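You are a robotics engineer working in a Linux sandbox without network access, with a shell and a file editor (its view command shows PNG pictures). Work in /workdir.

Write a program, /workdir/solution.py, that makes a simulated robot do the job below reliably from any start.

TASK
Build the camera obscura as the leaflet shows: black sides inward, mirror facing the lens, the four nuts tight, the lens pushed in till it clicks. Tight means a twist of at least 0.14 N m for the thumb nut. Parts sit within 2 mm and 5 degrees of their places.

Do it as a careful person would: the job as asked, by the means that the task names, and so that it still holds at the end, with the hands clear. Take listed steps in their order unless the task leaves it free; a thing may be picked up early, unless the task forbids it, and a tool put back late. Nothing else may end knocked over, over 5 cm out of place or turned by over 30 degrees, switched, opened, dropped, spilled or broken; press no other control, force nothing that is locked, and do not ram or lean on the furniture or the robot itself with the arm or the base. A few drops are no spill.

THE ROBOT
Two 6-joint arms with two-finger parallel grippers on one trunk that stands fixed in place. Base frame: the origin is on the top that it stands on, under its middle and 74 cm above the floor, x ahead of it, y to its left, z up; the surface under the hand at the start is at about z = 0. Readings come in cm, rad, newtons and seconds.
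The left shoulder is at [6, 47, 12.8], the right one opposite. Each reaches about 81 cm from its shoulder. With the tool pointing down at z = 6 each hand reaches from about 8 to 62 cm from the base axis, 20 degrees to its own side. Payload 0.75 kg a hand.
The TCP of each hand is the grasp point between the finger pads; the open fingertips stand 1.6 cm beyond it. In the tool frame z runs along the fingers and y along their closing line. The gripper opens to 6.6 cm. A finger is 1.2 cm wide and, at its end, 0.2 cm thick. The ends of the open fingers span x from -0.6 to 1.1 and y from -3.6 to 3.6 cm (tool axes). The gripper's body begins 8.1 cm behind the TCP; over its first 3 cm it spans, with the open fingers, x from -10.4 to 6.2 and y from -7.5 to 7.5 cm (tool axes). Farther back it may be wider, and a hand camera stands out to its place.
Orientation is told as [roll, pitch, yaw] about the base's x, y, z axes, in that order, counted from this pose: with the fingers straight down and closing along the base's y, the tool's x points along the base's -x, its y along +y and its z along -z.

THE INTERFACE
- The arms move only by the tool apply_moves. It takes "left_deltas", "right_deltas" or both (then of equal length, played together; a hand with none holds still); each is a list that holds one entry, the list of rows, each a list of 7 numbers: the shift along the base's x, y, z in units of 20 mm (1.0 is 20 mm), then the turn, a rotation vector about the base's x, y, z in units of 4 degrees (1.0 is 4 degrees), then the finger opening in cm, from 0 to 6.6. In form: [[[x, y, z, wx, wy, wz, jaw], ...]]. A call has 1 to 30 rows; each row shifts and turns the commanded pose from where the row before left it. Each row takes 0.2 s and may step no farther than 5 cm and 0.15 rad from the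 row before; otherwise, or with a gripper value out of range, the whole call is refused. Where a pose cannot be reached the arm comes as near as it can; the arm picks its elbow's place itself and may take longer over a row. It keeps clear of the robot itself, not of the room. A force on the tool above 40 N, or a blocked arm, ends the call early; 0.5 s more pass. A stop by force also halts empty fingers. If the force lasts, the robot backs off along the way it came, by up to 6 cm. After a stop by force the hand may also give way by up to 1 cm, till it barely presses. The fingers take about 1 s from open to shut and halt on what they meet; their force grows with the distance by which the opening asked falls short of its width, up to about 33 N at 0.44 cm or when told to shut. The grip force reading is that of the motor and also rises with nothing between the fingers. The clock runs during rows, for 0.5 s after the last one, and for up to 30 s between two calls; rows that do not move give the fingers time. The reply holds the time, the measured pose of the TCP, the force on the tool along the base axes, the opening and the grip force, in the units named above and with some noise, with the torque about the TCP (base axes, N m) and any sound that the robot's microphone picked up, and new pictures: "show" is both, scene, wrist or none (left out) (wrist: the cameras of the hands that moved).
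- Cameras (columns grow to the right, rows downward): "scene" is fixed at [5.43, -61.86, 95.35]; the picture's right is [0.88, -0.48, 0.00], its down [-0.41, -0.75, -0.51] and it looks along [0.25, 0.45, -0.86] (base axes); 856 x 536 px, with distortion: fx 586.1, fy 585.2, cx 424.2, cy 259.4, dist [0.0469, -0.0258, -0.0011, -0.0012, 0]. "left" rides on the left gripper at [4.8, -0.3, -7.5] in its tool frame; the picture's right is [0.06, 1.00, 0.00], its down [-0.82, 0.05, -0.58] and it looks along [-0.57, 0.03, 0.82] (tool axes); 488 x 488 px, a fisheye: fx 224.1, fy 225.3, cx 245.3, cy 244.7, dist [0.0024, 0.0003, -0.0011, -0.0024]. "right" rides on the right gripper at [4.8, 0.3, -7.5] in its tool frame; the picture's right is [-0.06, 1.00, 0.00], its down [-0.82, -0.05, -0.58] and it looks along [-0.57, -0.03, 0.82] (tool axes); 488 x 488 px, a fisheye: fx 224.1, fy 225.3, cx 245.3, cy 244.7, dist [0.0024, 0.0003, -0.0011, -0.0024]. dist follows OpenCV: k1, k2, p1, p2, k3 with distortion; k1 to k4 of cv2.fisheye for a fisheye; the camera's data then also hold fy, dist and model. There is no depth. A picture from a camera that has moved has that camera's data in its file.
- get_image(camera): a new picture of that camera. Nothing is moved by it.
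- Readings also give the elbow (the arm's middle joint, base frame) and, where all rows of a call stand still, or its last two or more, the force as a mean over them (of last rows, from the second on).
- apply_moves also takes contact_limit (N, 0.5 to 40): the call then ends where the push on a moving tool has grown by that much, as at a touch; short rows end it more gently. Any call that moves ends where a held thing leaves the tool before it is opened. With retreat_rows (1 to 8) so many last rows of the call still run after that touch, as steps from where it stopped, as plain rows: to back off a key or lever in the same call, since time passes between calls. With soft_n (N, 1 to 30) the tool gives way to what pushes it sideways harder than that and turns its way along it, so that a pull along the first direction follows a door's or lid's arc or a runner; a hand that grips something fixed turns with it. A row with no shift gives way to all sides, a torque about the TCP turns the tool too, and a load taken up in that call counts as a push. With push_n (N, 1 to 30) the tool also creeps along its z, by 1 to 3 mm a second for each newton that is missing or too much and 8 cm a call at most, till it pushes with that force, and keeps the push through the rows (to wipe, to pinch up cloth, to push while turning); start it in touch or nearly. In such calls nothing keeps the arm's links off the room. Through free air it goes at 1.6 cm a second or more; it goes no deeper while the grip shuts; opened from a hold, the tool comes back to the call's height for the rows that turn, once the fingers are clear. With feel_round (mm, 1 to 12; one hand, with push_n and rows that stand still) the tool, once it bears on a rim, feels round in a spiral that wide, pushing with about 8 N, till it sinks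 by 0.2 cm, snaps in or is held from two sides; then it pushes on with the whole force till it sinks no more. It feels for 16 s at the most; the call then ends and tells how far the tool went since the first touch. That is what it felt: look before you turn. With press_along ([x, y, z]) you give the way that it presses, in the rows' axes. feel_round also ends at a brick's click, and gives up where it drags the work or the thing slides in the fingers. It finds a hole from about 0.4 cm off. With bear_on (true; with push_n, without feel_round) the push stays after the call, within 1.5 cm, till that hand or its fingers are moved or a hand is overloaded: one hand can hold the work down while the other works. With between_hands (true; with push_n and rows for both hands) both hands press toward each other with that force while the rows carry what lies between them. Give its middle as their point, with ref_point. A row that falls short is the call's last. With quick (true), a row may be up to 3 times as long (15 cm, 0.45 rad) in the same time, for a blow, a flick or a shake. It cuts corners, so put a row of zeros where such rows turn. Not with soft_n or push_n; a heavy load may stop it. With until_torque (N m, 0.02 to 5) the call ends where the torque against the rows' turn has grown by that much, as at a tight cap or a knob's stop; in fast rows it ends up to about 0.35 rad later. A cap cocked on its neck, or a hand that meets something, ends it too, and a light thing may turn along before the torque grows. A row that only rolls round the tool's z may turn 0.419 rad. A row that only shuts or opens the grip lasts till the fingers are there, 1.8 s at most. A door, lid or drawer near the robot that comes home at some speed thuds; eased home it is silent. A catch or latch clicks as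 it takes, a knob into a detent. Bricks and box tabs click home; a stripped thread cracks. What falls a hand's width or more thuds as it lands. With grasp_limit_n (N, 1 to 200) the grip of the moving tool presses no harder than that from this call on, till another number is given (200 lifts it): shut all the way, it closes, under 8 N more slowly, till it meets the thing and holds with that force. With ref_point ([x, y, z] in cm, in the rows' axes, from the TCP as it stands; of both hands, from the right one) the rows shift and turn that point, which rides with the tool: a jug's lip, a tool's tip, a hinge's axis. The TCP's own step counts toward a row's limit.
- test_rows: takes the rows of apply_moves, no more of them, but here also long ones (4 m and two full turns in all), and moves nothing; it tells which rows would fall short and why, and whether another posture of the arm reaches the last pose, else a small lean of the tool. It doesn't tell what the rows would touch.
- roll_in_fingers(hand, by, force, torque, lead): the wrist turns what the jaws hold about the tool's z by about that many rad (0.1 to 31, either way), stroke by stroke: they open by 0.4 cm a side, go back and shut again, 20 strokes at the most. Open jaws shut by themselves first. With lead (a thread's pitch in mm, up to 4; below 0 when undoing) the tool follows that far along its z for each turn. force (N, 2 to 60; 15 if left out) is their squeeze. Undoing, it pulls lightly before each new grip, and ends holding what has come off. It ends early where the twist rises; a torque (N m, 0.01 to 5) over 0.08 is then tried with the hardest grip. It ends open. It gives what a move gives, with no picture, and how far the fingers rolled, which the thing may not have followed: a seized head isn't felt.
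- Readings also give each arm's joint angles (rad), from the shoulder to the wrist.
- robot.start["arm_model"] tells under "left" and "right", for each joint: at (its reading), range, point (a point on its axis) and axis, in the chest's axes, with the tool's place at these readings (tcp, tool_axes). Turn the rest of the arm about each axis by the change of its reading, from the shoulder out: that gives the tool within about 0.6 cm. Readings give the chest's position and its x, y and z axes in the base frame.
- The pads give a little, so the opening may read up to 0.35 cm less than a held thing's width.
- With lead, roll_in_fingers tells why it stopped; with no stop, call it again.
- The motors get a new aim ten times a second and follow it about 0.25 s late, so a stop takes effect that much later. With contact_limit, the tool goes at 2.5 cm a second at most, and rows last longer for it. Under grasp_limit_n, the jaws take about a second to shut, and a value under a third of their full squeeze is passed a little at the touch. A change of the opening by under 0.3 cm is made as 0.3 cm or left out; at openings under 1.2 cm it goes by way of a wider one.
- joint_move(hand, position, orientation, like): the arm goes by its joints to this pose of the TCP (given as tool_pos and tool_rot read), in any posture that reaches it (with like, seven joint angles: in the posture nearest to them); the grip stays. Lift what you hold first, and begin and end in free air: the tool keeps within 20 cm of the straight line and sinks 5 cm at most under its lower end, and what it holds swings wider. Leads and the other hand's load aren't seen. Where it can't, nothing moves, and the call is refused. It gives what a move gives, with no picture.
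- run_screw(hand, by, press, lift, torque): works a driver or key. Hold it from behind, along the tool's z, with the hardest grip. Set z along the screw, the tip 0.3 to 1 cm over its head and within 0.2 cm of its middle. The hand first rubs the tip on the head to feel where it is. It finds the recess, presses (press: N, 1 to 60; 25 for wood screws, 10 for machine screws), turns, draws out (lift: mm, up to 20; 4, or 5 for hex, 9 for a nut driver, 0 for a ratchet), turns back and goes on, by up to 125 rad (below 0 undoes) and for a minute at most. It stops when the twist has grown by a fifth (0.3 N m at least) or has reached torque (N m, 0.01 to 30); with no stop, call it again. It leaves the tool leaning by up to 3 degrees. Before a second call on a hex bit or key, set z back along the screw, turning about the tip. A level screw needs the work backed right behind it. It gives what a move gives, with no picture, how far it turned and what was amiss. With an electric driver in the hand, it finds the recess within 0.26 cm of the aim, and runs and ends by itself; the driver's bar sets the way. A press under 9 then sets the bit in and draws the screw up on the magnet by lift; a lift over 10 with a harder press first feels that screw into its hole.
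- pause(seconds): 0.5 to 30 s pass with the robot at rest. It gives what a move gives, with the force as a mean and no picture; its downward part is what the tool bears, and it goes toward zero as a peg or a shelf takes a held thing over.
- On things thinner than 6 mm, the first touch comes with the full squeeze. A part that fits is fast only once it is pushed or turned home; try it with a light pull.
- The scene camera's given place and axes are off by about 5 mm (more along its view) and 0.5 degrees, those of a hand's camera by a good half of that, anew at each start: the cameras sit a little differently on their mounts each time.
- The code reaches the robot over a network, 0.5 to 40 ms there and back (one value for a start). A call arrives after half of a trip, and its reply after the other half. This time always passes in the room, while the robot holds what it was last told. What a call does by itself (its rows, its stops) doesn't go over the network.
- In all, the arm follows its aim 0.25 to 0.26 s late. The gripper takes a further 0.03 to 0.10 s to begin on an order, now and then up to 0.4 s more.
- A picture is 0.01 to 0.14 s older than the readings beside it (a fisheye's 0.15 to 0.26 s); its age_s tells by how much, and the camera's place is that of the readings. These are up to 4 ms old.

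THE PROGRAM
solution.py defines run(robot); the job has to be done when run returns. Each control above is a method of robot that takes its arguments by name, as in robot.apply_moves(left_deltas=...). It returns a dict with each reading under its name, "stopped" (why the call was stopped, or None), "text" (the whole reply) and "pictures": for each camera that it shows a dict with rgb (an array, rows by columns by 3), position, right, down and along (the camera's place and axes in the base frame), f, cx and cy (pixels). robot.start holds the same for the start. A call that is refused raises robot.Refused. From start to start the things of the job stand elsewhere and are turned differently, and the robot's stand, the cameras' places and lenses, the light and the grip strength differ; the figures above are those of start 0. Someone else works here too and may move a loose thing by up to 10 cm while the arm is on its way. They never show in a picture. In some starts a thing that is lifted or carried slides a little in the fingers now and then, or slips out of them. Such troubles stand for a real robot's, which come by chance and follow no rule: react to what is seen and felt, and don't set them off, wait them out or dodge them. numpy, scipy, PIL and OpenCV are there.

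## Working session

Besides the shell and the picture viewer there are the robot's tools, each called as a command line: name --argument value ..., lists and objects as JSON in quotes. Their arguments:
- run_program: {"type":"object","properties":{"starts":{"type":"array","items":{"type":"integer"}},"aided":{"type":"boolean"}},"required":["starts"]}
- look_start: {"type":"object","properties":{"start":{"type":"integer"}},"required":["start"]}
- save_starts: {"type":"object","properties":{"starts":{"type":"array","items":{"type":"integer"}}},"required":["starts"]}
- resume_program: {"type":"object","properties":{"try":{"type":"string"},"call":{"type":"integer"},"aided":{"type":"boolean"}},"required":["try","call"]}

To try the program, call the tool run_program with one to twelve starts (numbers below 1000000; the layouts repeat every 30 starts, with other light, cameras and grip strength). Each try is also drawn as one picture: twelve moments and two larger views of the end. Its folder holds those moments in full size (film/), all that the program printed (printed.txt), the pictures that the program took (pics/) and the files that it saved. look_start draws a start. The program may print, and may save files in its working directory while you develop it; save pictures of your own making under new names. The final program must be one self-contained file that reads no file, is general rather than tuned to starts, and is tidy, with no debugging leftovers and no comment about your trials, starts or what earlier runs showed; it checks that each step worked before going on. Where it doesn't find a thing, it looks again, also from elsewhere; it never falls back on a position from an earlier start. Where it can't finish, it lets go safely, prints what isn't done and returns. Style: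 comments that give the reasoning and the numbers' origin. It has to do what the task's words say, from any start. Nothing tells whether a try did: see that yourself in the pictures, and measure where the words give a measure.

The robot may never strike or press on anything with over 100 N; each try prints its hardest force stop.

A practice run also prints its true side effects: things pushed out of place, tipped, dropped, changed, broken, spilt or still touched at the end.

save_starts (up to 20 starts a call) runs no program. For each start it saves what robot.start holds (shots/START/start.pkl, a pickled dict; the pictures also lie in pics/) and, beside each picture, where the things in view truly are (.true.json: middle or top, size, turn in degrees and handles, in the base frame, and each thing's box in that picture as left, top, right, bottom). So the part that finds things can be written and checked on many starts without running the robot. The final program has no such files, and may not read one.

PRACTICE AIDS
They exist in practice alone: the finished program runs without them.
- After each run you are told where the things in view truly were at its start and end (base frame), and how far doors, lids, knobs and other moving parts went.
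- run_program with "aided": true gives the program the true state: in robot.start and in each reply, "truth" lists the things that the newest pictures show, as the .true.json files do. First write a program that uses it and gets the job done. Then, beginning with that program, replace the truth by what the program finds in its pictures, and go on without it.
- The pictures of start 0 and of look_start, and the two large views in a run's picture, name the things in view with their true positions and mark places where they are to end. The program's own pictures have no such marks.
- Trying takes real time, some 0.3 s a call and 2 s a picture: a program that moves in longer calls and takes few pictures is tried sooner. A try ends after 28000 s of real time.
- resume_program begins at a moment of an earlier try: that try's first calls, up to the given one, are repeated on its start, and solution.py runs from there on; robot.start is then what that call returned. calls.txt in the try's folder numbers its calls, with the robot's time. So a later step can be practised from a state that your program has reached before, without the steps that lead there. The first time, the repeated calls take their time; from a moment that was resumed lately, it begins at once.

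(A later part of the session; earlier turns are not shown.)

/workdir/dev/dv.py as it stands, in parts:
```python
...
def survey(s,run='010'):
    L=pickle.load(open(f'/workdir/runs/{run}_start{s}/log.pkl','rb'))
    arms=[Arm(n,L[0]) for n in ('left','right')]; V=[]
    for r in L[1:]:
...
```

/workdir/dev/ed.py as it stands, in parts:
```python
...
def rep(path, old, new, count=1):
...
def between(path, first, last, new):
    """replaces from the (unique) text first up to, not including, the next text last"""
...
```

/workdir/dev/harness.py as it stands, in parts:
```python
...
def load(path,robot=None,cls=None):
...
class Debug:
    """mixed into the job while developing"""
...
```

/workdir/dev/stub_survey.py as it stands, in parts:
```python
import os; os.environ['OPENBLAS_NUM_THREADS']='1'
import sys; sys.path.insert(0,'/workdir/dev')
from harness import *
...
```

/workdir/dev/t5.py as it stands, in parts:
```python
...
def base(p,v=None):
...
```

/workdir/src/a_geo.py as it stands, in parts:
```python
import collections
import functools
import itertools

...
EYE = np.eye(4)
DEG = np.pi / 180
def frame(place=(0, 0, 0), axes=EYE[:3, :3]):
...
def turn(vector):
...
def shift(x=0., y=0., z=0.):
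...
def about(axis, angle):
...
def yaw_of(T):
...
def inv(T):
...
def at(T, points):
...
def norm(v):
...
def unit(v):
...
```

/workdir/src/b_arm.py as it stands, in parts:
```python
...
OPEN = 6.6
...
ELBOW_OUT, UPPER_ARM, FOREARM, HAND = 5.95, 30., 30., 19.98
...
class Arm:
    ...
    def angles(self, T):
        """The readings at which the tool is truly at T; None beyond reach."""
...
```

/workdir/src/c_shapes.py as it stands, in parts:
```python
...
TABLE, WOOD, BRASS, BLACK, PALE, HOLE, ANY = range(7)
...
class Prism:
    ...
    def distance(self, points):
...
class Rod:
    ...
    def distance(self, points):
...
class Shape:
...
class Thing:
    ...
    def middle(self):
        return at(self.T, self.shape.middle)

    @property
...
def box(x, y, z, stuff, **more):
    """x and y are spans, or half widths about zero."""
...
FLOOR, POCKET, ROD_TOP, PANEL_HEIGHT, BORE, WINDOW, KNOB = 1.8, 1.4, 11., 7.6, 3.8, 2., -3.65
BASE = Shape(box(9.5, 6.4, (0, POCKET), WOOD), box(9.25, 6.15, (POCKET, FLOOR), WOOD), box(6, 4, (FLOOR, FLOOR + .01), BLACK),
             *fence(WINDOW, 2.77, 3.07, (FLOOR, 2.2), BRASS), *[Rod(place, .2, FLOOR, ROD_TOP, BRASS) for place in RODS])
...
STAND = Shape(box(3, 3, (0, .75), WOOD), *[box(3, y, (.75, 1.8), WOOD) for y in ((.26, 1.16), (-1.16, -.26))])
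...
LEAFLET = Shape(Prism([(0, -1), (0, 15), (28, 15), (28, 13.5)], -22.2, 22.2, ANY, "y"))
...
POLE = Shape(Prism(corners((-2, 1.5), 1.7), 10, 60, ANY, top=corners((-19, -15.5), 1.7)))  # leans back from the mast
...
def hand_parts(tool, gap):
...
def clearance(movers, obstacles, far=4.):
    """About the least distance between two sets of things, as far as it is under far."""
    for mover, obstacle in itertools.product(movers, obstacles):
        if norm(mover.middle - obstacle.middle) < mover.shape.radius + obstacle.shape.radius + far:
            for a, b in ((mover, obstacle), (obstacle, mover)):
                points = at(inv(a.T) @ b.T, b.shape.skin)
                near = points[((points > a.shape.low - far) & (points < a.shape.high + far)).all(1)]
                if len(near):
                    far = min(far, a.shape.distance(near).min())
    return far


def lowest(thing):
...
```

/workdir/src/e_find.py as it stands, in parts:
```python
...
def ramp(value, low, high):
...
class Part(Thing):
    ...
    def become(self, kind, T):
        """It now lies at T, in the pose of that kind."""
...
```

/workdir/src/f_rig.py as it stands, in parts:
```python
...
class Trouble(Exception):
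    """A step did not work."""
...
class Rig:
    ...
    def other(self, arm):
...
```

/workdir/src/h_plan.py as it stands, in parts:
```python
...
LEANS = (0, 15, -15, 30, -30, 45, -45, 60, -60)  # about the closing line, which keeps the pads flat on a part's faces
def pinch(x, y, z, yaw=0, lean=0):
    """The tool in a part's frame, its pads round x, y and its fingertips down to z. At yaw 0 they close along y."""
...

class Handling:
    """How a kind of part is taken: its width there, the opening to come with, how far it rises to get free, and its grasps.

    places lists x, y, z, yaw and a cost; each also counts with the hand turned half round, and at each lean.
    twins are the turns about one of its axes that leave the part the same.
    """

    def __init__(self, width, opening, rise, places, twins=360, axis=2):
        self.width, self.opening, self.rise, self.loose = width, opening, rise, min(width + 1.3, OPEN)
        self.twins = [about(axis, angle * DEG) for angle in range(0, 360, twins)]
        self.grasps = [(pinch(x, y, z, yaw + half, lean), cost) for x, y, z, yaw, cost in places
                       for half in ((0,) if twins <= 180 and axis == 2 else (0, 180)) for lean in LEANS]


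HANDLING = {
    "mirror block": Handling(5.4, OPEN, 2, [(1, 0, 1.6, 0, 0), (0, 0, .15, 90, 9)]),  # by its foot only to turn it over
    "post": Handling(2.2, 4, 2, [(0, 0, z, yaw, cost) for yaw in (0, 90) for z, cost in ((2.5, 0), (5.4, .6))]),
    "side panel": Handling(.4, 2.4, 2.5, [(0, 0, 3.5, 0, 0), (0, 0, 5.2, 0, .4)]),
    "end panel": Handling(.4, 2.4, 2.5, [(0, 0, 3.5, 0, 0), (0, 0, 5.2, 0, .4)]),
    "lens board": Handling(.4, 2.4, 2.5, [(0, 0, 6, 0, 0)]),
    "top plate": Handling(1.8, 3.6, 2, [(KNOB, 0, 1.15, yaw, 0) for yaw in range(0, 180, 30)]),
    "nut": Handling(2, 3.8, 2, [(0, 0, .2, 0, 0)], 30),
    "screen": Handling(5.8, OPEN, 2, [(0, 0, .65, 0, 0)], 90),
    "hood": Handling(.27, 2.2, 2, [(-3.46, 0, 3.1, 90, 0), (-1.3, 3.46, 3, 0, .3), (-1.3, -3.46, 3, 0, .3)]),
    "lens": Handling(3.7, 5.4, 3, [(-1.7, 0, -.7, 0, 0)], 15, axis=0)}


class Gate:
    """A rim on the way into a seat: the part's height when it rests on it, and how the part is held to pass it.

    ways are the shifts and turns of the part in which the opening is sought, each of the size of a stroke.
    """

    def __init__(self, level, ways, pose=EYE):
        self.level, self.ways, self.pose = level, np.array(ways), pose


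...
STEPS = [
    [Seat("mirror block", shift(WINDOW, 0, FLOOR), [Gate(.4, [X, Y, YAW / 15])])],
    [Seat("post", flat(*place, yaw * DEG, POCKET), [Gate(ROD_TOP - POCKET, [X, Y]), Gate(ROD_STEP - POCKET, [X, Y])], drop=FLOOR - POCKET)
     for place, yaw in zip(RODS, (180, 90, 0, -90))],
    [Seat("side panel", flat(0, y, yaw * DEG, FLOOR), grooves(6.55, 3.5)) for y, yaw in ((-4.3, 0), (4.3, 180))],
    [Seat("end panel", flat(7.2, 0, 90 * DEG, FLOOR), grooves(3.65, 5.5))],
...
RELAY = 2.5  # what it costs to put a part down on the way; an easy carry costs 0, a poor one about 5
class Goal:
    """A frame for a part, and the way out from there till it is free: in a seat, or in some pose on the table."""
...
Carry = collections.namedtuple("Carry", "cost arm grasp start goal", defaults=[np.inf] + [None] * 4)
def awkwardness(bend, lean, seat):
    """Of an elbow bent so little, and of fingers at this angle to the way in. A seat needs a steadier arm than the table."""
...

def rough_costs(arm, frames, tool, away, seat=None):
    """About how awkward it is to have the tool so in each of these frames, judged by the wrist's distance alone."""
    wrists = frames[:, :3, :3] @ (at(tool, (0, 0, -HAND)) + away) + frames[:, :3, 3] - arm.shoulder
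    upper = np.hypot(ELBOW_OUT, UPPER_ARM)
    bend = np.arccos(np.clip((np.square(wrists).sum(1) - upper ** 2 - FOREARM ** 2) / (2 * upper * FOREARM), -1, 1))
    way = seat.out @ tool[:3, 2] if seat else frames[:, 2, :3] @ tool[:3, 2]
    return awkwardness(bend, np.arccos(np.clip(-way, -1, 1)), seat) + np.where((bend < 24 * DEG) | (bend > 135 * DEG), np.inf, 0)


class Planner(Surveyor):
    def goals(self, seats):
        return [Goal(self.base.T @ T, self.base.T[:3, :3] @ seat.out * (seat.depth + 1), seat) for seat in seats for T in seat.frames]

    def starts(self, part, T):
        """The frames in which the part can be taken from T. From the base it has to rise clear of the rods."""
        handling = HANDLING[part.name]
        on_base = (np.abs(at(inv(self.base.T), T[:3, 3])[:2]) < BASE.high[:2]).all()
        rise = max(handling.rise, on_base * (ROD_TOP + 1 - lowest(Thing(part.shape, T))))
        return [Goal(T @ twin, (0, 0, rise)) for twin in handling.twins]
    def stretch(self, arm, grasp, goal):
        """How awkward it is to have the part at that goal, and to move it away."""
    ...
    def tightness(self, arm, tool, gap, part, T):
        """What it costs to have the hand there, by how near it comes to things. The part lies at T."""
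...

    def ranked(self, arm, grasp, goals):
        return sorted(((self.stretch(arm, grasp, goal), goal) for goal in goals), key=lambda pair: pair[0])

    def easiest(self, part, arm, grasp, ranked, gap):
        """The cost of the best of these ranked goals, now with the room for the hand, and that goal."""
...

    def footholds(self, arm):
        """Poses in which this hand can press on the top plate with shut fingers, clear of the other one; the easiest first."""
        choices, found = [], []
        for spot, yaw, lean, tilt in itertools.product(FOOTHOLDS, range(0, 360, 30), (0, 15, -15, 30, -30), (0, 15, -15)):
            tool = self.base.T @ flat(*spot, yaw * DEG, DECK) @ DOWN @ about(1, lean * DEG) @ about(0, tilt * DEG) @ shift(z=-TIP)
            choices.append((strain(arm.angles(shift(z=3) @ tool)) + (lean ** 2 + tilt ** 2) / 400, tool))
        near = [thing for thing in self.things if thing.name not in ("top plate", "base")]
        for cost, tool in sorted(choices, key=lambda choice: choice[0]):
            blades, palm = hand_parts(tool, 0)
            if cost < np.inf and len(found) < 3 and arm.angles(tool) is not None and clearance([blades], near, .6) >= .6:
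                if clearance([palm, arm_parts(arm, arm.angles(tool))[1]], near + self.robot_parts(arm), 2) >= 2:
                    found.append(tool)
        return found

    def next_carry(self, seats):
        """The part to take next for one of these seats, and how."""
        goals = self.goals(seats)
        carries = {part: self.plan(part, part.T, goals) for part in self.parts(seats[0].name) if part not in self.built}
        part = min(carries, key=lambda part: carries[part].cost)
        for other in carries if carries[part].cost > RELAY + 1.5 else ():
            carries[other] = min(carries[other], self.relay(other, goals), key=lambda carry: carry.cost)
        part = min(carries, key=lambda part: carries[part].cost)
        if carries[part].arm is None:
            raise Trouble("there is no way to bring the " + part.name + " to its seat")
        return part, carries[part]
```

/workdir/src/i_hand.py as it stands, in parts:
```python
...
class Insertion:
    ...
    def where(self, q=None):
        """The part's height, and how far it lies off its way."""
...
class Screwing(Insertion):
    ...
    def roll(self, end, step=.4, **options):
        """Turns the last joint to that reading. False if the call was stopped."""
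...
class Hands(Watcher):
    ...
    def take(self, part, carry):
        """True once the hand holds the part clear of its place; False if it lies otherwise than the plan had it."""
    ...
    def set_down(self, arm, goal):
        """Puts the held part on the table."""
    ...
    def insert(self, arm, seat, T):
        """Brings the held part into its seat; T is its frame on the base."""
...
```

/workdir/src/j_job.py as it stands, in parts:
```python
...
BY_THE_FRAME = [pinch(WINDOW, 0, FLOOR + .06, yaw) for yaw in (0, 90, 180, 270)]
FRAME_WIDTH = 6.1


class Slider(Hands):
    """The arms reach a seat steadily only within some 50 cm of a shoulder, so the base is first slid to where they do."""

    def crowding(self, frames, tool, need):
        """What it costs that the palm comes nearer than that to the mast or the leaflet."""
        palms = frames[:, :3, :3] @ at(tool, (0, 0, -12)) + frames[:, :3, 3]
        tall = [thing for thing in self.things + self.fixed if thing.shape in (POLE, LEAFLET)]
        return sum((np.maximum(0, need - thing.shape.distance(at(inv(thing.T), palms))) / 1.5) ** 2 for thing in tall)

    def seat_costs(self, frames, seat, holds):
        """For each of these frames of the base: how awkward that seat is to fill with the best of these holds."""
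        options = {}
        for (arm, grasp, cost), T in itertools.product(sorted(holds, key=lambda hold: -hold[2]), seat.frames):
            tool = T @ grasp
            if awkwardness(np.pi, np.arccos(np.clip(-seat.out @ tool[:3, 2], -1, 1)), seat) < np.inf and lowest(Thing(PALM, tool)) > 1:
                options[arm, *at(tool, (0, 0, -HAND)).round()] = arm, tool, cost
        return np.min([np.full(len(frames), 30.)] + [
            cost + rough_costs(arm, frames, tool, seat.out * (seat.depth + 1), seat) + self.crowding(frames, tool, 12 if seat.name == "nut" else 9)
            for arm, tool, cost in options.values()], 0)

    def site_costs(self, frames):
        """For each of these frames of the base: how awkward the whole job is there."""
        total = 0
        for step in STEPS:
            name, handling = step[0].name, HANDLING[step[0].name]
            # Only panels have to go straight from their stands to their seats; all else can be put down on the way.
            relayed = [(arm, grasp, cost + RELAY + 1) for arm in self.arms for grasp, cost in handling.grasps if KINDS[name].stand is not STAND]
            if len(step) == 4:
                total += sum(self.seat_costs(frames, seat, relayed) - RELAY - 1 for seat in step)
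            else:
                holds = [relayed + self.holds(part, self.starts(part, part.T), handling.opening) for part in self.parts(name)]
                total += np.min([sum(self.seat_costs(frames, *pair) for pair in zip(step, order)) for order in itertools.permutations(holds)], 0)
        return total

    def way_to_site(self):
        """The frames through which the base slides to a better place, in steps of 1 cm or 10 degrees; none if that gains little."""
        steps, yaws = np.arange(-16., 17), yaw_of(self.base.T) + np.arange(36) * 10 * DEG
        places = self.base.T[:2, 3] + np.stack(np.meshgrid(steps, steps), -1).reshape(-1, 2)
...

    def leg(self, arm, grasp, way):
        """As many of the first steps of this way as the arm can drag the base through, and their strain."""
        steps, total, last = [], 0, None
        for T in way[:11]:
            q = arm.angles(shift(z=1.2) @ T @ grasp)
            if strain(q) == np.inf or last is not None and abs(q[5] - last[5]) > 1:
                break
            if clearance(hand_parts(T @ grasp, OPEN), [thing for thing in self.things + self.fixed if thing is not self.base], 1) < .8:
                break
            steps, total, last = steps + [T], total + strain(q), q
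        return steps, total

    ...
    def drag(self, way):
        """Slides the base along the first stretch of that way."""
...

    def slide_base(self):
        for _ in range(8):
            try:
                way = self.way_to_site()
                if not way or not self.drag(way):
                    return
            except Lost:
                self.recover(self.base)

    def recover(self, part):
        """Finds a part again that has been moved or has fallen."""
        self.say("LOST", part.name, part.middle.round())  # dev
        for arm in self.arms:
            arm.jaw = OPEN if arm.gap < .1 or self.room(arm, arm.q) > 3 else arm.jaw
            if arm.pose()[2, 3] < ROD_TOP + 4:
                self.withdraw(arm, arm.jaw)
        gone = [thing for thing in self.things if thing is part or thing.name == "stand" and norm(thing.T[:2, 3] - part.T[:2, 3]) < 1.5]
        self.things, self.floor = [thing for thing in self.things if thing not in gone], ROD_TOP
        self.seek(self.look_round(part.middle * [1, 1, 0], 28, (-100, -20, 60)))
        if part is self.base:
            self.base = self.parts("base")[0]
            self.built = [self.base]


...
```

```bash
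cd /workdir; cat > /tmp/p1.py <<'EOF'
import sys; sys.path.insert(0,'/workdir/dev')
from ed import *
rep('src/a_geo.py','import collections\n','import collections\nimport copy\n')
between('src/c_shapes.py','    for mover, obstacle in itertools.product(movers, obstacles):','                points = at(inv(a.T)','''    middles = np.reshape([obstacle.middle for obstacle in obstacles], (-1, 3))
    for mover in movers:
        gaps = norm(middles - mover.middle) - [mover.shape.radius + obstacle.shape.radius for obstacle in obstacles]
        for obstacle, gap in zip(obstacles, gaps):
            for a, b in ((mover, obstacle), (obstacle, mover)) if gap < far else ():
''')
rep('src/c_shapes.py','''        return at(self.T, self.shape.middle)
''','''        return self.T[:3, :3] @ self.shape.middle + self.T[:3, 3]
''')
P='src/h_plan.py'
between(P,'class Handling:','class Gate:','''class Handling:
    """How a kind of part is taken: its width there, the opening to come with, how far it rises to get free, and its grasps.

    places lists x, y, z, yaw and a cost; each also counts with the hand turned half round, and at each lean. Those of
    makeshifts, and leans of a quarter turn, serve only to lay the part elsewhere. twins are the turns that leave it the same.
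    """

    def __init__(self, width, opening, rise, places, twins=(EYE,), makeshifts=()):
        def grasps(places, leans):
            return [(pinch(x, y, z, yaw + half, lean), cost) for x, y, z, yaw, cost in places for half in halves for lean in leans]

        self.width, self.opening, self.rise, self.loose, self.twins = width, opening, rise, min(width + 1.3, OPEN), twins
        halves = (0,) if any(np.allclose(twin, about(2, np.pi)) for twin in twins) else (0, 180)
        self.grasps, self.makeshifts = grasps(places, LEANS), grasps(places, (90, -90)) + grasps(makeshifts, LEANS)


def turns(axis, step):
    return [about(axis, angle * DEG) for angle in range(0, 360, step)]


END_FOR_END = frame((0, 0, 8), turn(np.pi * unit(np.array([1, 1, 0]))))  # of a post, which swaps its two grooves
HANDLING = {
    "mirror block": Handling(5.4, OPEN, 2, [(1, 0, 1.6, 0, 0)], makeshifts=[(0, 0, .15, 90, 2)]),
    "post": Handling(2.2, 4, 2, [(0, 0, z, yaw, cost) for yaw in (0, 90) for z, cost in ((2.5, 0), (5.4, .6))], (EYE, END_FOR_END),
                     [(0, 0, 5.4, yaw, 1) for yaw in (45, 135)]),
    "side panel": Handling(.4, 2.4, 2.5, [(0, 0, 3.5, 0, 0), (0, 0, 5.2, 0, .4)]),
    "end panel": Handling(.4, 2.4, 2.5, [(0, 0, 3.5, 0, 0), (0, 0, 5.2, 0, .4)]),
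    "lens board": Handling(.4, 2.4, 2.5, [(0, 0, 6, 0, 0)]),
    "top plate": Handling(1.8, 3.6, 2, [(KNOB, 0, 1.15, yaw, 0) for yaw in range(0, 180, 30)]),
    "nut": Handling(2, 3.8, 2, [(0, 0, .2, 0, 0)], turns(2, 30)),
    "screen": Handling(5.8, OPEN, 2, [(0, 0, .65, 0, 0)], turns(2, 90)),
    "hood": Handling(.27, 2.2, 2, [(-3.46, 0, 3.1, 90, 0), (-1.3, 3.46, 3, 0, .3), (-1.3, -3.46, 3, 0, .3)]),
    "lens": Handling(3.7, 5.4, 3, [(-1.7, 0, -.7, 0, 0)], turns(0, 15))}


''')
between(P,'def rough_costs(','class Planner','''def rough_costs(arm, frames, tool, away, seat=None):
    """About how awkward it is to have the tool so in each of these frames and to move it away, judged by the wrist's distance alone."""
    wrists = frames[:, :3, :3] @ at(tool, (0, 0, -HAND)) + frames[:, :3, 3] - arm.shoulder
    far, upper = np.maximum(norm(wrists), norm(wrists + away)), np.hypot(ELBOW_OUT, UPPER_ARM)
    bend = np.arccos(np.clip((far ** 2 - upper ** 2 - FOREARM ** 2) / (2 * upper * FOREARM), -1, 1))
    lean = np.arccos(np.clip(-(frames[:, :3, :3] @ tool[:3, 2] * unit(np.asarray(away, float))).sum(1), -1, 1))
    return awkwardness(bend, lean, seat) + np.where((bend < 18 * DEG) | (bend > 150 * DEG), np.inf, 0)


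def rough_goal_costs(arm, grasp, goals):
    return rough_costs(arm, np.array([goal.T for goal in goals]), grasp, np.array([goal.away for goal in goals]), goals[0].seat)


def cheapest(*choices):
    return min(choices, key=lambda choice: choice[0])


''')
between(P,'    def ranked(self','    def footholds','''    def easiest(self, part, arm, grasp, goals, gap):
        """The cost of the best of these goals, with the room for the hand, and that goal."""
        best, rough = (np.inf, None), rough_goal_costs(arm, grasp, goals)
        for k in rough.argsort():
            if rough[k] >= best[0] - .2:
                break
            cost = self.stretch(arm, grasp, goals[k])
            if cost < best[0] - .2:
                best = cheapest(best, (cost + self.tightness(arm, goals[k].T @ grasp, gap, part, goals[k].T), goals[k]))
        return best

    def plan(self, part, T, goals, grasps=None):
        """The easiest way to carry the part from T to one of the goals."""
        handling, starts, best = HANDLING[part.name], self.starts(part, T), Carry()
        choices = [(cost + rough_goal_costs(arm, grasp, starts).min() + rough_goal_costs(arm, grasp, goals).min(), cost, arm, grasp)
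                   for arm in self.arms for grasp, cost in grasps or handling.grasps]
        for least, cost, arm, grasp in sorted(choices, key=lambda choice: choice[0]):
            if least >= best.cost - .2:
                break
            taking, start = self.easiest(part, arm, grasp, starts, handling.opening)
            placing, goal = self.easiest(part, arm, grasp, goals, handling.loose) if start else (np.inf, None)
            best = cheapest(best, Carry(cost + taking + placing, arm, grasp, start, goal))
        return best

    def holds(self, part, goals, gap, grasps=None):
        """Each arm and grasp that can have the part at one of these goals, with its cost."""
        found = [(arm, grasp, cost + self.easiest(part, arm, grasp, goals, gap)[0])
                 for arm in self.arms for grasp, cost in grasps or HANDLING[part.name].grasps]
        return [hold for hold in found if hold[2] < np.inf]

    def spots(self, part, kind, firsts, lasts, obstacles):
        """Frames on the table for the part in the pose of that kind, each with about what it costs to come with one of the
        first holds and to go on with one of the last. The fingers need room round it, and the palm at a height of 11 cm."""
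        places = np.stack(np.meshgrid(np.arange(-2., 50, 2), np.arange(-50., 51, 2), 0.), -1).reshape(-1, 3)
        low, middle, high = [np.min([thing.shape.distance(at(inv(thing.T), places + [0, 0, z])) for thing in obstacles], 0) for z in (.7, 5, 11)]
        spare = np.minimum(low, middle) - norm(at(kind.rest, part.shape.skin)[:, :2]).max()
        costs = np.repeat(((np.maximum(0, 7 - spare) / 4) ** 2 + (np.maximum(0, 12 - high) / 2) ** 2)[spare > 2.5], 12)
        spots = np.tile([about(2, yaw) @ kind.rest for yaw in np.arange(12) * np.pi / 6], (len(costs) // 12, 1, 1))
        spots[:, :3, 3] += np.repeat(places[spare > 2.5], 12, 0)
        twins = HANDLING[part.name].twins
        for holds, twins in ((firsts, [EYE]), (lasts, twins[::len(twins) // 12 + 1])):
            upright = [(arm, twin @ grasp, cost) for arm, grasp, cost in holds for twin in twins if (kind.rest @ twin @ grasp)[2, 2] < -.4]
            costs = costs + np.min([costs + np.inf] + [cost + rough_costs(arm, spots, tool, (0, 0, 2)) for arm, tool, cost in upright], 0)
        return spots, costs

    def relay(self, part, goals, keep_off=()):
        """The easiest first carry to a free spot from which the part gets to a goal, with the cost of both carries."""
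        handling, best = HANDLING[part.name], Carry()
        obstacles = [thing for thing in self.things + self.fixed if thing is not part] + list(keep_off)
        kinds = [kind for kind in dict.fromkeys((KINDS[part.name], part.kind, *TIPPED[part.name][:1])) if not kind.stand]
        lasts = self.holds(part, goals, handling.loose) if kinds else []
        for grasps in (handling.grasps, handling.makeshifts) if lasts else ():
            firsts = [] if best.arm else self.holds(part, self.starts(part, part.T), handling.opening, grasps)
            for kind in kinds if firsts else ():
                spots, costs = self.spots(part, kind, firsts, lasts, obstacles)
                for _ in range(10):
                    if len(costs) and costs.min() < best.cost - RELAY - .3:
                        spot = spots[costs.argmin()]
                        costs[norm(spots[:, :2, 3] - spot[:2, 3]) < 3] = np.inf
                        first = self.plan(part, part.T, [Goal(spot, (0, 0, handling.rise), kind=kind)], grasps)
                        best = cheapest(best, first._replace(cost=first.cost + RELAY + (self.plan(part, spot, goals).cost if first.arm else 0)))
        return best

''')
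between(P,'    def next_carry',None,'''    def next_carry(self, seats):
        """The part to take next for one of these seats, and how: the easiest pair of the pairing that is easiest as a whole."""
        parts = [part for part in self.parts(seats[0].name) if part not in self.built]
        carries = {(part, seat): self.plan(part, part.T, self.goals([seat])) for part in parts for seat in seats}
        dearest = 50 if parts[0].kind.stand is STAND else RELAY + 2  # a panel cannot be put down on the way
        pairing = min((list(zip(parts, order)) for order in itertools.permutations(seats)),
                      key=lambda pairs: sum(min(carries[pair].cost, dearest) for pair in pairs))
        for part, seat in sorted(pairing, key=lambda pair: carries[pair].cost):
            carry = carries[part, seat]
            if carry.cost > RELAY + 1.5:
                carry = cheapest(carry, self.relay(part, self.goals(seats)))
            if carry.arm:
                return part, carry
        raise Trouble("there is no way to bring the " + seats[0].name + " to its seat")
''')
P='src/j_job.py'
between(P,'FRAME_WIDTH = 6.1','    def leg(self','''FRAME_WIDTH = 6.1
BULK = Shape(box(9.5, 6.4, (0, 14), ANY))  # the finished build


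class Slider(Hands):
    """The arms reach a seat steadily only within some 50 cm of a shoulder, so the base is first slid to where they do."""

    def crowding(self, frames, tool, need):
        """What it costs that the palm comes nearer than that to the mast or the leaflet."""
        palms = frames[:, :3, :3] @ at(tool, (0, 0, -12)) + frames[:, :3, 3]
        tall = [thing for thing in self.things + self.fixed if thing.shape in (POLE, LEAFLET)]
        return sum((np.maximum(0, need - thing.shape.distance(at(inv(thing.T), palms))) / 1.5) ** 2 for thing in tall)

    def seat_costs(self, frames, seat, holds, walls):
        """For each of these frames of the base: how awkward that seat is to fill with the best of these holds, clear of those walls."""
        options, costs, away = {}, np.full(len(frames), 30.), frames[:, :3, :3] @ seat.out * (seat.depth + 1)
        for (arm, grasp, cost), T in itertools.product(sorted(holds, key=lambda hold: hold[2]), seat.frames):
            tool = T @ grasp
            wrist, (blades, palm) = (arm, *(at(tool, (0, 0, -HAND)) / 2).round()), hand_parts(tool, HANDLING[seat.name].loose)
            if wrist not in options and awkwardness(np.pi, np.arccos(np.clip(-seat.out @ tool[:3, 2], -1, 1)), seat) < np.inf:
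                if lowest(palm) > 1 and clearance([palm], walls, 1) > .6 and clearance([blades], walls, 1) > .1:
                    options[wrist] = arm, tool, cost
        for arm, tool, cost in options.values():
            rough = cost + rough_costs(arm, frames, tool, away, seat)
            some = rough < costs
            costs[some] = np.minimum(costs[some], rough[some] + self.crowding(frames[some], tool, 12 if seat.name == "nut" else 10))
        return costs

    def site_costs(self, frames):
        """For each of these frames of the base: about how awkward the whole job is there."""
        total, walls = 0, [Thing(BASE, EYE)]
        for step in STEPS:
            name, handling = step[0].name, HANDLING[step[0].name]
            # Only panels have to go straight from their stands to their seats; all else can be put down on the way.
            relayed = [(arm, grasp, cost + RELAY + 1) for arm in self.arms for grasp, cost in handling.grasps if KINDS[name].stand is not STAND]
            if len(step) == 4:
                total += sum(self.seat_costs(frames, seat, relayed, walls) - RELAY - 1 for seat in step)
            else:
                holds = [relayed + self.holds(part, self.starts(part, part.T), handling.opening) for part in self.parts(name)]
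                total += np.min([sum(self.seat_costs(frames, *pair, walls) for pair in zip(step, order)) for order in itertools.permutations(holds)], 0)
            walls += [Thing(KINDS[name].shape, seat.frames[0]) for seat in step]
        return total

    def loose_parts(self):
        return [part for part in self.parts() if part is not self.base and not part.kind.stand]

    def slides(self):
        """The frames to which the base can slide in steps of 1 cm or 10 degrees, the toll for each, and a function that
        gives the way to one of them. A loose part in the way costs about as much as 12 cm."""
        def room(things):
            points = np.vstack([at(thing.T, thing.shape.skin) for thing in things])
            points = np.unique(np.round(points[(points[:, 2] < 12) & (norm(points[:, :2] - self.base.T[:2, 3]) < 38), :2] * 2) / 2, axis=0)
            return np.concatenate([norm(np.maximum(np.abs((points - places[:, None]) @ about(2, yaw)[:2, :2]) - BASE.high[:2], 0)).min(1, initial=9) for yaw in yaws])

        def way_to(end):
            return [frames[end]] if end == start else way_to(before[end]) + [frames[end]]

        steps, yaws = np.arange(-20., 21), yaw_of(self.base.T) + np.arange(36) * 10 * DEG
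        places = self.base.T[:2, 3] + np.stack(np.meshgrid(steps, steps), -1).reshape(-1, 2)
        frames = np.repeat([about(2, yaw) for yaw in yaws], len(places), 0)
        frames[:, :2, 3] = np.tile(places, (36, 1))
        start, cells = len(places) // 2, np.arange(len(frames)).reshape(36, len(steps), len(steps))
        loose = self.loose_parts()
        hard = room([thing for thing in self.things + self.fixed if thing not in loose + [self.base]])
        reach = np.min([rough_costs(arm, frames, BY_THE_FRAME[0], (0, 0, 1.2)) for arm in self.arms], 0)
        free = (hard >= min(1.2, hard[start] - .01)) & (reach < 3) & (self.crowding(frames, BY_THE_FRAME[0], 9) < 1)
        toll = np.where(free, 1 + np.maximum(0, 2.5 - hard) + sum(2 * ramp(room([part]), 2.5, 1.2) for part in loose), np.inf)
        toll[start] = 1
        pairs = [(cells, np.roll(cells, 1, 0), 1.5), (cells[:, 1:], cells[:, :-1], 1), (cells[..., 1:], cells[..., :-1], 1),
                 (cells[:, 1:, 1:], cells[:, :-1, :-1], 1.4), (cells[:, 1:, :-1], cells[:, :-1, 1:], 1.4)]
        a, b, length = np.concatenate([[a.ravel(), b.ravel(), length * (toll[a] + toll[b]).ravel() / 2] for a, b, length in pairs], 1)
        some = length < np.inf
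        graph = csr_matrix((length[some], (a[some].astype(int), b[some].astype(int))), (len(frames),) * 2)
        far, before = dijkstra(graph, False, start, return_predecessors=True)
        return frames, far, way_to

    def clearing(self, way):
        """A loose part that lies in this way or that the build would hem in at its end, and the carry that takes it aside; or None."""
        swept, bulk, stuck = [Thing(BASE, T) for T in way[1:]], Thing(BULK, way[-1]), False
        for part in self.loose_parts():
            in_way = clearance([part], swept, 1) < min(1, clearance([part], [self.base], 1) - .05)
            if in_way or part.name != "post" and clearance([part], [bulk], 4) < 4:
                site = self.imagined(way[-1])
                carry = self.relay(part, site.goals(next(step for step in STEPS if step[0].name == part.name)), swept[::2] + [bulk])
                if carry.arm:
                    return part, carry
                stuck |= in_way
        if stuck:
            raise Trouble("the base's way cannot be cleared")
        return None

    def imagined(self, T):
        """A copy of all this to plan in, with the base at T."""
        twin, twins = copy.copy(self), {thing: copy.copy(thing) for thing in self.things}
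        twin.things, twin.base, twin.arms = list(twins.values()), twins[self.base], [copy.copy(arm) for arm in self.arms]
        twin.base.T, twin.built, (twin.left, twin.right) = T, [twin.base], twin.arms
        return twin

    def rehearse(self, way, limit):
        """What the whole job costs if the base goes this way, planned carry by carry; it is given up beyond that limit."""
        twin, total = self.imagined(self.base.T), 0
        while total < limit and (choice := twin.clearing(way)):
            choice[0].become(choice[1].goal.kind, choice[1].goal.T)
            total += RELAY
            self.told.append("clear " + choice[0].name[:4])  # dev
        twin.base.T = way[-1]
        for step in STEPS:
            seats = list(step)
            while seats and total < limit:
                part, (cost, arm, grasp, _, goal) = twin.next_carry(seats)
                part.become(goal.kind or KINDS[part.name], goal.T)
                total += cost if goal.seat else RELAY
                self.told.append(part.name[:2].replace("le", "LE" if part.name == "lens" else "le") + ":" + arm.name[0] + ("%.0f/%.0f/%.0f" % (cost, np.arccos(-(goal.T @ grasp)[2, 2]) / DEG, (arm.angles(shift(*goal.away) @ goal.T @ grasp)[2] - STRAIGHT) / DEG) if goal.seat else "*"))  # dev
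                if goal.seat:
                    twin.built.append(part)
                    seats.remove(goal.seat)
        if total < limit:  # the lens needs the other hand to hold the build
            arm.q = arm.angles(goal.T @ grasp)
            total += 6 * (not twin.footholds(twin.other(arm)))
            self.told.append("hold %d" % len(twin.footholds(twin.other(arm))))  # dev
        return total

    def choose_site(self):
        """Rehearses the job at the likeliest sites. What it costs there beyond the usual is held against their neighbours too."""
        frames, far, way_to = self.slides()
        costs, best = np.full(len(frames), np.inf), (np.inf, self.base.T)
        costs[far < 70] = self.site_costs(frames[far < 70]) + .2 * far[far < 70] + 2 * (far[far < 70] > 0)
        for _ in range(10):
            site = costs.argmin()
            if costs[site] + USUAL_RELAYS * RELAY > best[0] - 2:
                break
            self.told = []  # dev
            try:
                cost = .2 * far[site] + 2 * (far[site] > 0) + self.rehearse(way_to(site), min(best[0], 99))
            except Trouble:
                cost = np.inf
            self.tried("site (%.0f %.0f %.0f) far %.0f rough %.0f exact %.0f" % (*frames[site][:2, 3], yaw_of(frames[site]) / DEG, far[site], costs[site], cost), cost < best[0])  # dev
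            best = cheapest(best, (cost, frames[site]))
            costs += np.clip(cost - costs[site] - USUAL_RELAYS * RELAY, 3, 20) * np.exp(-(remoteness(frames, frames[site]) / 5) ** 2)
        return best[1]

''')
rep(P,'''BULK = Shape(box(9.5, 6.4, (0, 14), ANY))  # the finished build
''','''BULK = Shape(box(9.5, 6.4, (0, 14), ANY))  # the finished build
USUAL_RELAYS = 5  # of posts and nuts, which the rough cost of a site leaves out


def remoteness(frames, T):
    """How far the ends of the base lie in each of these frames from where they do at T."""
    return np.max([norm(frames[:, :2] @ [x, 0, 0, 1] - T[:2] @ [x, 0, 0, 1]) for x in (-9, 9)], 0)
''')
between(P,'    def slide_base(self):','    def recover','''    def slide_base(self):
        site = self.choose_site()
        for _ in range(24):
            try:
                frames, far, way_to = self.slides()
                way = way_to(np.argmin(far + 10 * remoteness(frames, site)) if remoteness(self.base.T[None], site) > 1.8 else far.argmin())
                choice = self.clearing(way)
                if choice:
                    self.lay_aside(*choice)
                elif not self.drag(way):
                    return
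            except Lost as lost:
                self.recover(lost.part)

    def lay_aside(self, part, carry):
        if self.take(part, carry):
            self.set_down(carry.arm, carry.goal)
            self.say("relay", part.name[:4], carry.arm.name[0], part.middle.round())  # dev

''')
EOF
python /tmp/p1.py; cat > dev/t37.py <<'EOF'
from harness import *
from j_job import *
from multiprocessing import Pool
class J(Job,Debug):
    def say(s,*a): s.said+=' '.join(map(str,a))+' '
    def tried(s,text,best):
        s.said+='\n   '+text+(' '+' '.join(s.told[-1:]) if not best else '')
        if best: s.plan_told=s.told
SURVEYS={}
for f in sorted(glob.glob('/workdir/runs/0[5-9]*/survey.pkl')): SURVEYS[int(f.split('start')[1].split('/')[0])%30]=f
def get(n):
    job=load(SURVEYS[n],None,J); job.robot=type('R',(),dict(n=0))(); job.said=''; job.plan_told=['NONE']
    job.built=[job.base]
    for a in job.arms: a.q=HOME.copy(); a.gap=OPEN
    return job
def one(n):
    job=get(n); t0=time.time()
    job.choose_site()
    return '%d (%.0f %.0f %.0f) %.0fs %s\n     %s'%(n,*job.base.T[:2,3],yaw_of(job.base.T)/DEG,time.time()-t0,job.said,' '.join(job.plan_told))
if __name__=='__main__':
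    with Pool(2) as p:
        for s in p.imap(one,[int(a) for a in sys.argv[1:]] or sorted(SURVEYS)): print(s,flush=True)
EOF
cat >> dev/harness.py <<'EOF'
def _tried(s,text,best): print(text,' '.join(s.told))
Debug.tried=_tried
EOF
cd dev; OPENBLAS_NUM_THREADS=1 timeout 570 python t37.py 19 20 0 23 5 22
```

```text
19 (33 -1 -98) 16s 
   site (27 2 -108) far 15 rough 15 exact 30
     clear nut mi:r0/0/58 po:l0/0/57 po:r0/15/75 po:l1/0/72 po:l1/15/52 si:l0/0/61 si:l1/15/53 en:l2/30/54 le:l0/15/77 to:r1/30/62 nu:r1/0/65 nu:r1/0/62 nu:l* nu:l1/0/80 nu:l* nu:l1/0/60 sc:r2/15/65 ho:r1/15/56 LE:r* LE:l3/52/90 hold 3
20 (35 -8 -84) 23s 
   site (22 -3 6) far 47 rough 19 exact 39
   site (21 -1 176) far 54 rough 20 exact 35
     clear nut mi:r0/0/71 po:l0/0/69 po:r0/0/62 po:l1/15/63 po:l1/15/55 si:l0/0/63 si:r2/30/59 en:l0/0/56 le:l1/15/52 to:r0/0/54 nu:r1/0/66 nu:l1/0/73 nu:r* nu:r1/0/77 nu:r* nu:l1/0/56 sc:r1/0/61 ho:r0/0/66 LE:r5/41/64 hold 3
0 (25 -8 -3) 25s 
   site (20 -3 7) far 10 rough 10 exact 27
   site (18 0 -23) far 15 rough 13 exact 27
     mi:r0/0/69 po:l0/15/71 po:l1/15/68 po:l1/15/59 po:r2/30/95 si:l0/0/68 si:l1/15/54 en:l1/15/51 le:l0/0/65 to:r0/15/67 nu:l1/0/82 nu:r1/0/74 nu:r1/0/67 nu:r3/0/43 sc:r2/15/61 ho:r0/0/65 LE:r* LE:l5/41/117 hold 3
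23 (25 -13 -177) 16s 
   site (18 2 163) far 21 rough 11 exact 23
     mi:r0/0/58 po:r0/0/61 po:l1/15/72 po:l1/15/72 po:l* po:l0/0/59 si:l0/0/73 si:l1/15/58 en:l0/0/73 le:l0/15/59 to:r0/15/66 nu:l1/0/62 nu:r1/0/65 nu:r2/0/62 nu:l* nu:l1/0/86 sc:r2/15/68 ho:r0/0/57 LE:r3/64/59 hold 3
5 (30 14 -87) 88s 
   site (26 5 -107) far 15 rough 16 exact inf po:l1/15/70
   site (30 14 -87) far 0 rough 17 exact inf po:l1/15/63
   site (19 7 -87) far 33 rough 20 exact 39
   site (26 5 53) far 38 rough 20 exact 42 hold 3
   site (33 14 -137) far 10 rough 20 exact inf nu:l1/0/88
   site (32 16 13) far 19 rough 20 exact 38
   site (27 14 -47) far 11 rough 20 exact 36
   site (22 7 -137) far 36 rough 21 exact inf sc:r2/15/54
   site (34 19 -57) far 12 rough 21 exact 39 hold 3
   site (23 3 -17) far 42 rough 21 exact inf po:l1/15/62
     clear post mi:r* mi:l0/0/86 po:l0/0/96 po:l1/0/58 po:l1/15/95 po:l* po:l* po:l0/0/59 si:l0/0/84 si:l0/0/80 en:l0/0/62 le:l0/0/95 to:l1/15/100 nu:l1/0/99 nu:l1/0/67 nu:l1/0/103 nu:r* nu:l1/0/62 sc:r* sc:l1/0/80 ho:r* ho:l0/0/84 LE:r* LE:l4/60/138 hold 3
22 (16 0 0) 18s 
   site (17 4 -10) far 7 rough 13 exact 28
     clear nut clear nut mi:r* mi:r1/0/51 po:l0/15/60 po:l1/0/83 po:l0/0/71 po:l1/15/58 si:l0/0/81 si:l0/0/57 en:l0/0/59 le:l0/0/73 to:r0/15/61 nu:l1/0/73 nu:l1/0/90 nu:r1/0/57 nu:r1/0/59 sc:r2/15/63 ho:r1/0/50 LE:r* LE:l5/41/115 hold 3
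```

```bash
cd /workdir/dev; OPENBLAS_NUM_THREADS=1 timeout 575 python t37.py 1 2 3 4 6 7 8 9 10 11 12 13 14 15 16 17 18 21 24 25 26 27 28 29 | cut -c1-330
```

```text
1 (26 -12 -77) 20s 
   site (16 -5 3) far 25 rough 14 exact 30
   site (17 -6 173) far 28 rough 14 exact 28
     mi:r0/0/86 po:r0/0/80 po:l1/15/67 po:l1/15/55 po:l* po:r0/15/99 si:r1/15/81 si:l1/15/54 en:l1/15/56 le:l1/30/57 to:r0/0/74 nu:r1/0/89 nu:r1/0/66 nu:r1/0/84 nu:r* nu:r1/0/60 sc:r1/0/78 ho:r2/15/55 LE:r3/47/65 hold 3
2 (31 -1 -164) 18s 
   site (17 5 -164) far 16 rough 15 exact 26
     mi:r* mi:r0/0/56 po:l0/0/56 po:l0/0/55 po:l1/0/81 po:l1/0/81 si:l0/0/83 si:l0/0/58 en:l0/0/69 le:l2/30/97 to:r1/15/51 nu:r1/0/66 nu:l1/0/85 nu:l1/0/60 nu:l* nu:l1/0/84 sc:r2/15/62 ho:r1/15/58 LE:r* LE:l3/45/64 hold 3
3 (19 -2 -87) 32s 
   site (19 2 -17) far 18 rough 14 exact 37
   site (22 2 -127) far 15 rough 15 exact 31
   site (17 -1 -107) far 6 rough 15 exact 29
     clear top  mi:r2/0/80 po:l0/0/65 po:l0/0/79 po:l2/15/51 po:l2/30/53 si:l0/0/60 si:l1/15/62 en:l4/30/44 le:l0/0/69 to:r0/15/67 nu:r1/0/82 nu:r1/0/84 nu:l1/0/82 nu:r* nu:l1/0/68 sc:r1/0/69 ho:l1/15/60 LE:r* LE:l3/47/114 hold 3
4 (25 15 -135) 17s 
   site (21 6 -135) far 21 rough 13 exact 24
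     clear top  mi:r0/0/53 po:l0/0/72 po:l0/0/89 po:l0/0/67 po:l1/15/60 si:l0/0/60 si:l0/0/83 en:l0/0/61 le:l0/15/61 to:l0/0/78 nu:l1/0/71 nu:l1/0/76 nu:l1/0/92 nu:r* nu:r1/0/65 sc:r2/15/58 ho:r1/15/56 LE:r* LE:l3/45/96 hold 3
6 (20 22 61) 16s 
   site (20 22 61) far 0 rough 14 exact 23
     mi:r* mi:l0/0/119 po:l0/0/88 po:l0/0/101 po:l0/0/102 po:l1/0/111 si:l0/0/111 si:l0/0/97 en:l0/0/110 le:l0/0/92 to:l0/15/108 nu:l1/0/105 nu:l1/0/105 nu:l1/0/91 nu:l1/0/120 sc:r* sc:l1/0/109 ho:r* ho:l0/0/101 LE:l4/47/62 hold 0
7 (30 -13 -16) 33s 
   site (21 -5 34) far 31 rough 17 exact 35
   site (19 -6 -16) far 25 rough 18 exact 41 hold 3
   site (25 -11 4) far 9 rough 19 exact 37 hold 3
   site (22 -5 -136) far 37 rough 20 exact 38 hold 3
     clear nut mi:r1/0/74 po:l0/0/54 po:r1/15/96 po:r1/30/72 po:l2/15/50 si:r1/15/61 si:l1/15/55 en:l1/15/56 le:l1/30/58 to:r0/0/79 nu:l1/0/59 nu:r2/0/60 nu:l4/0/39 nu:r* nu:r1/0/94 sc:r1/0/67 ho:r0/0/71 LE:r3/47/117 hold 3
8 (22 -7 -89) 13s 
   site (17 -4 1) far 24 rough 13 exact 26
     clear nut mi:r0/0/79 po:r0/0/74 po:l1/15/59 po:l1/15/63 po:r2/30/106 si:l0/0/58 si:r0/15/77 en:l1/15/53 le:l0/15/61 to:r0/0/73 nu:r1/0/64 nu:r1/0/77 nu:r1/0/88 nu:l1/0/54 sc:r1/0/71 ho:r0/0/69 LE:r7/52/117 hold 3
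9 (35 -13 -13) 13s 
   site (24 -6 -133) far 36 rough 22 exact 36
     clear nut mi:r1/0/86 po:l0/15/70 po:r1/15/93 po:r2/30/108 po:l2/30/59 si:r0/0/71 si:l2/15/50 en:l3/30/45 le:l1/15/53 to:r0/0/58 nu:r1/0/92 nu:r1/0/84 nu:l1/0/56 nu:r1/0/52 sc:r3/30/65 ho:r0/0/62 LE:r* LE:l3/45/67 hold 3
10 (37 -1 -97) 19s 
   site (20 4 -27) far 33 rough 16 exact 32
   site (21 3 163) far 40 rough 16 exact 30
     clear nut clear nut mi:r0/0/54 po:l0/0/61 po:l0/0/83 po:l0/0/57 po:r1/30/90 si:l0/0/73 si:l0/15/60 en:l0/0/73 le:l0/15/57 to:r0/15/62 nu:l1/0/60 nu:l1/0/86 nu:r1/0/60 nu:r* nu:r1/0/60 sc:r3/15/65 ho:r1/0/52 LE:r3/52/60 hold 3
11 (26 4 -9) 24s 
   site (20 3 -19) far 8 rough 11 exact inf nu:r1/0/63
   site (22 3 51) far 13 rough 13 exact 23
     mi:r0/15/63 po:l0/0/81 po:l0/0/58 po:l0/15/69 po:r1/15/75 si:l0/0/72 si:l0/15/57 en:l0/0/71 le:l1/15/57 to:r0/0/55 nu:r1/0/62 nu:l1/0/84 nu:r1/0/73 nu:r* nu:l1/0/61 sc:r2/15/58 ho:r1/30/60 LE:r* LE:r4/47/115 hold 3
12 (25 -6 -78) 17s 
   site (20 -3 12) far 20 rough 13 exact 27
     clear nut mi:r0/0/69 po:l0/0/54 po:l0/15/59 po:r1/15/90 po:l3/30/61 si:l0/0/58 si:r2/30/55 en:l1/15/56 le:l0/15/58 to:r0/0/69 nu:r1/0/85 nu:l1/0/61 nu:l1/0/58 nu:r1/0/64 sc:r2/15/77 ho:r0/0/62 LE:r6/41/116 hold 3
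13 (16 -11 -7) 26s 
   site (17 -7 -7) far 5 rough 12 exact 28
   site (17 -10 13) far 4 rough 13 exact 32 LE:r3/60/109
     mi:r0/0/87 po:r0/15/101 po:l1/15/66 po:l2/15/54 po:l* po:r2/15/74 si:r1/15/65 si:r1/15/86 en:l2/30/57 le:l1/15/53 to:r0/0/79 nu:r1/0/70 nu:r1/0/63 nu:r1/0/92 nu:r2/0/86 sc:r1/0/79 ho:r0/0/75 LE:r7/52/115 hold 3
14 (33 10 -81) 27s 
   site (24 5 -101) far 17 rough 18 exact 36
   site (19 4 -41) far 35 rough 19 exact 34
     clear scre mi:r0/0/57 po:l0/0/77 po:l0/0/90 po:l0/15/61 po:l2/15/50 si:l0/0/60 si:l0/0/75 en:l1/15/53 le:l3/30/97 to:r1/15/54 nu:l1/0/93 nu:l1/0/80 nu:r* nu:r1/0/67 nu:l* nu:l1/0/57 sc:l1/0/66 ho:r1/15/53 LE:r* LE:l3/47/119 hold 3
15 (38 -11 -85) 16s 
   site (25 1 -5) far 59 rough 28 exact 41
     clear nut mi:r* mi:r0/15/59 po:l0/0/72 po:r1/15/65 po:l1/15/65 po:l1/15/60 si:l0/0/64 si:l2/30/53 en:l2/15/54 le:l0/0/55 to:r0/15/63 nu:l1/0/75 nu:r1/0/67 nu:r1/0/52 nu:r* nu:l1/0/53 sc:r2/15/63 ho:r0/15/61 LE:r5/30/65 hold 1
16 (34 -3 -88) 44s 
   site (23 0 -108) far 21 rough 19 exact 37
   site (28 3 -118) far 18 rough 20 exact 36
   site (23 2 -18) far 37 rough 20 exact 39 hold 3
   site (18 1 -128) far 43 rough 21 exact 37 hold 3
   site (27 1 62) far 35 rough 21 exact 39 hold 3
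     clear nut clear nut mi:r* mi:r0/0/54 po:l0/15/88 po:l1/15/60 po:l1/15/62 po:l2/30/52 si:l0/0/64 si:l1/15/50 en:l2/15/49 le:l0/0/61 to:r1/30/61 nu:l1/0/79 nu:r1/0/62 nu:r1/0/59 nu:r* nu:l1/0/56 sc:r2/15/62 ho:r2/15/50 LE:r* LE:l3/47/104 hold 3
17 (32 -8 -92) 22s 
   site (22 3 -22) far 54 rough 20 exact 35
   site (24 1 -112) far 48 rough 20 exact 34
     clear nut clear nut mi:r0/0/68 po:l0/0/76 po:l0/0/56 po:r0/15/85 po:l1/15/51 si:l0/0/61 si:l1/15/54 en:l2/30/55 le:l0/0/64 to:r1/15/52 nu:r1/0/73 nu:l1/0/60 nu:r1/0/73 nu:l2/0/80 sc:r2/15/74 ho:r1/15/65 LE:r* LE:l3/45/107 hold 3
18 (20 9 0) 19s 
   site (17 4 -10) far 8 rough 11 exact 25
     clear top  mi:r1/0/52 po:l0/15/58 po:l0/0/68 po:l0/0/86 po:l1/15/57 si:l0/0/80 si:l0/0/55 en:l0/0/57 le:l1/15/56 to:r0/15/61 nu:l1/0/89 nu:l1/0/72 nu:l1/0/66 nu:l2/0/47 sc:r2/15/63 ho:r0/15/58 LE:r* LE:l5/41/115 hold 3
21 (17 3 94) 16s 
   site (17 3 64) far 4 rough 8 exact 21
     clear top  mi:r1/15/65 po:l0/0/72 po:l1/0/84 po:l1/15/53 po:l1/15/71 si:l0/0/57 si:l0/0/75 en:l0/0/82 le:l1/15/54 to:r0/0/57 nu:r1/0/74 nu:r1/0/67 nu:l1/0/92 nu:l2/0/76 sc:r2/15/59 ho:l0/0/73 LE:r4/47/123 hold 3
24 (17 -9 -102) 18s 
   site (17 -6 178) far 15 rough 12 exact 22
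     mi:r0/0/86 po:r0/0/78 po:l1/15/69 po:l1/15/56 po:r1/15/83 si:l1/15/57 si:r1/15/79 en:l1/15/58 le:l1/30/63 to:r0/0/72 nu:r1/0/90 nu:r1/0/82 nu:r1/0/67 nu:r* nu:r1/0/58 sc:r1/0/78 ho:r0/0/81 LE:r3/47/59 hold 3
25 (31 -0 -88) 50s 
   site (28 3 -108) far 8 rough 14 exact 33
   site (23 5 -98) far 22 rough 16 exact 34 hold 3
   site (25 3 -18) far 21 rough 16 exact 35 hold 3
   site (26 4 -138) far 18 rough 17 exact 34 hold 3
   site (22 -3 -158) far 35 rough 17 exact 41 hold 3
   site (25 3 162) far 28 rough 18 exact 31
     clear nut clear nut mi:r1/0/50 po:l0/0/60 po:l0/0/81 po:l0/15/63 po:l2/30/56 si:l0/0/68 si:l0/15/58 en:l0/0/71 le:l1/30/64 to:r0/15/58 nu:r1/0/57 nu:r1/0/54 nu:l1/0/84 nu:l* nu:l1/0/54 sc:r2/15/61 ho:r0/15/55 LE:r4/41/64 hold 3
26 (37 -4 -82) 31s 
   site (20 -3 -172) far 36 rough 18 exact 34
   site (20 -2 -2) far 36 rough 19 exact 47 LE:r16/61/124
   site (21 1 -122) far 50 rough 19 exact 37 hold 3
     clear post clear nut clear nut mi:r0/0/79 po:l0/0/59 po:l0/15/70 po:r2/30/103 po:l* po:r0/0/64 si:l0/0/58 si:r2/30/60 en:l1/15/61 le:l1/15/53 to:r0/0/59 nu:r1/0/62 nu:r1/0/68 nu:r1/0/86 nu:l1/0/56 sc:r2/0/70 ho:r0/0/61 LE:r4/52/63 hold 3
27 (29 -8 -108) 74s 
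   site (18 -7 -148) far 19 rough 16 exact 42
   site (21 -4 12) far 37 rough 18 exact 43 hold 3
   site (17 -2 172) far 41 rough 19 exact 39
   site (18 -1 -38) far 40 rough 19 exact 40 hold 3
   site (16 -2 -128) far 32 rough 19 exact 37
   site (24 -6 -138) far 11 rough 20 exact inf nu:l1/0/56
   site (23 -5 162) far 21 rough 21 exact inf nu:r4/0/79
   site (18 -8 32) far 33 rough 21 exact 46 clear top 
   site (14 3 -88) far 60 rough 22 exact 44 hold 3
   site (18 0 142) far 49 rough 23 exact 38 hold 3
     clear nut mi:r0/0/81 po:l0/0/75 po:l1/0/51 po:l2/30/67 po:l* po:r0/0/84 si:l0/0/61 si:l1/15/49 en:l3/15/44 le:l0/0/61 to:r0/15/62 nu:l1/0/78 nu:r1/0/77 nu:r4/0/88 nu:l* nu:l1/0/56 sc:r2/15/84 ho:r0/0/55 LE:r* LE:l4/47/89 hold 3
28 (42 1 81) 13s 
   site (29 13 141) far 36 rough 26 exact 37
     clear nut mi:r* mi:l0/0/95 po:l0/15/69 po:l1/0/59 po:l1/15/99 po:l3/30/97 si:l0/0/80 si:l0/0/73 en:l0/0/94 le:l1/15/57 to:l2/30/60 nu:l1/0/94 nu:l1/0/100 nu:l1/0/63 nu:r* nu:l1/0/56 sc:r* sc:l2/0/85 ho:r3/45/56 LE:r4/52/52 hold 3
29 (34 -10 -102) 34s 
   site (21 -3 8) far 44 rough 18 exact 43
   site (20 -4 -162) far 39 rough 18 exact inf si:l0/0/54
   site (30 1 -122) far 17 rough 20 exact 38
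   site (25 -7 168) far 29 rough 22 exact 42 hold 3
   site (18 -1 148) far 64 rough 22 exact 37
     clear hood mi:r1/0/67 po:l0/0/77 po:l0/15/57 po:l1/15/67 po:l2/30/51 si:l0/0/62 si:l1/15/54 en:l0/0/69 le:l2/30/54 to:r0/0/61 nu:r1/0/65 nu:r1/0/78 nu:r* nu:r1/0/52 nu:l* nu:l1/0/80 sc:r2/0/59 ho:r0/0/56 LE:r2/60/74 hold 3
```

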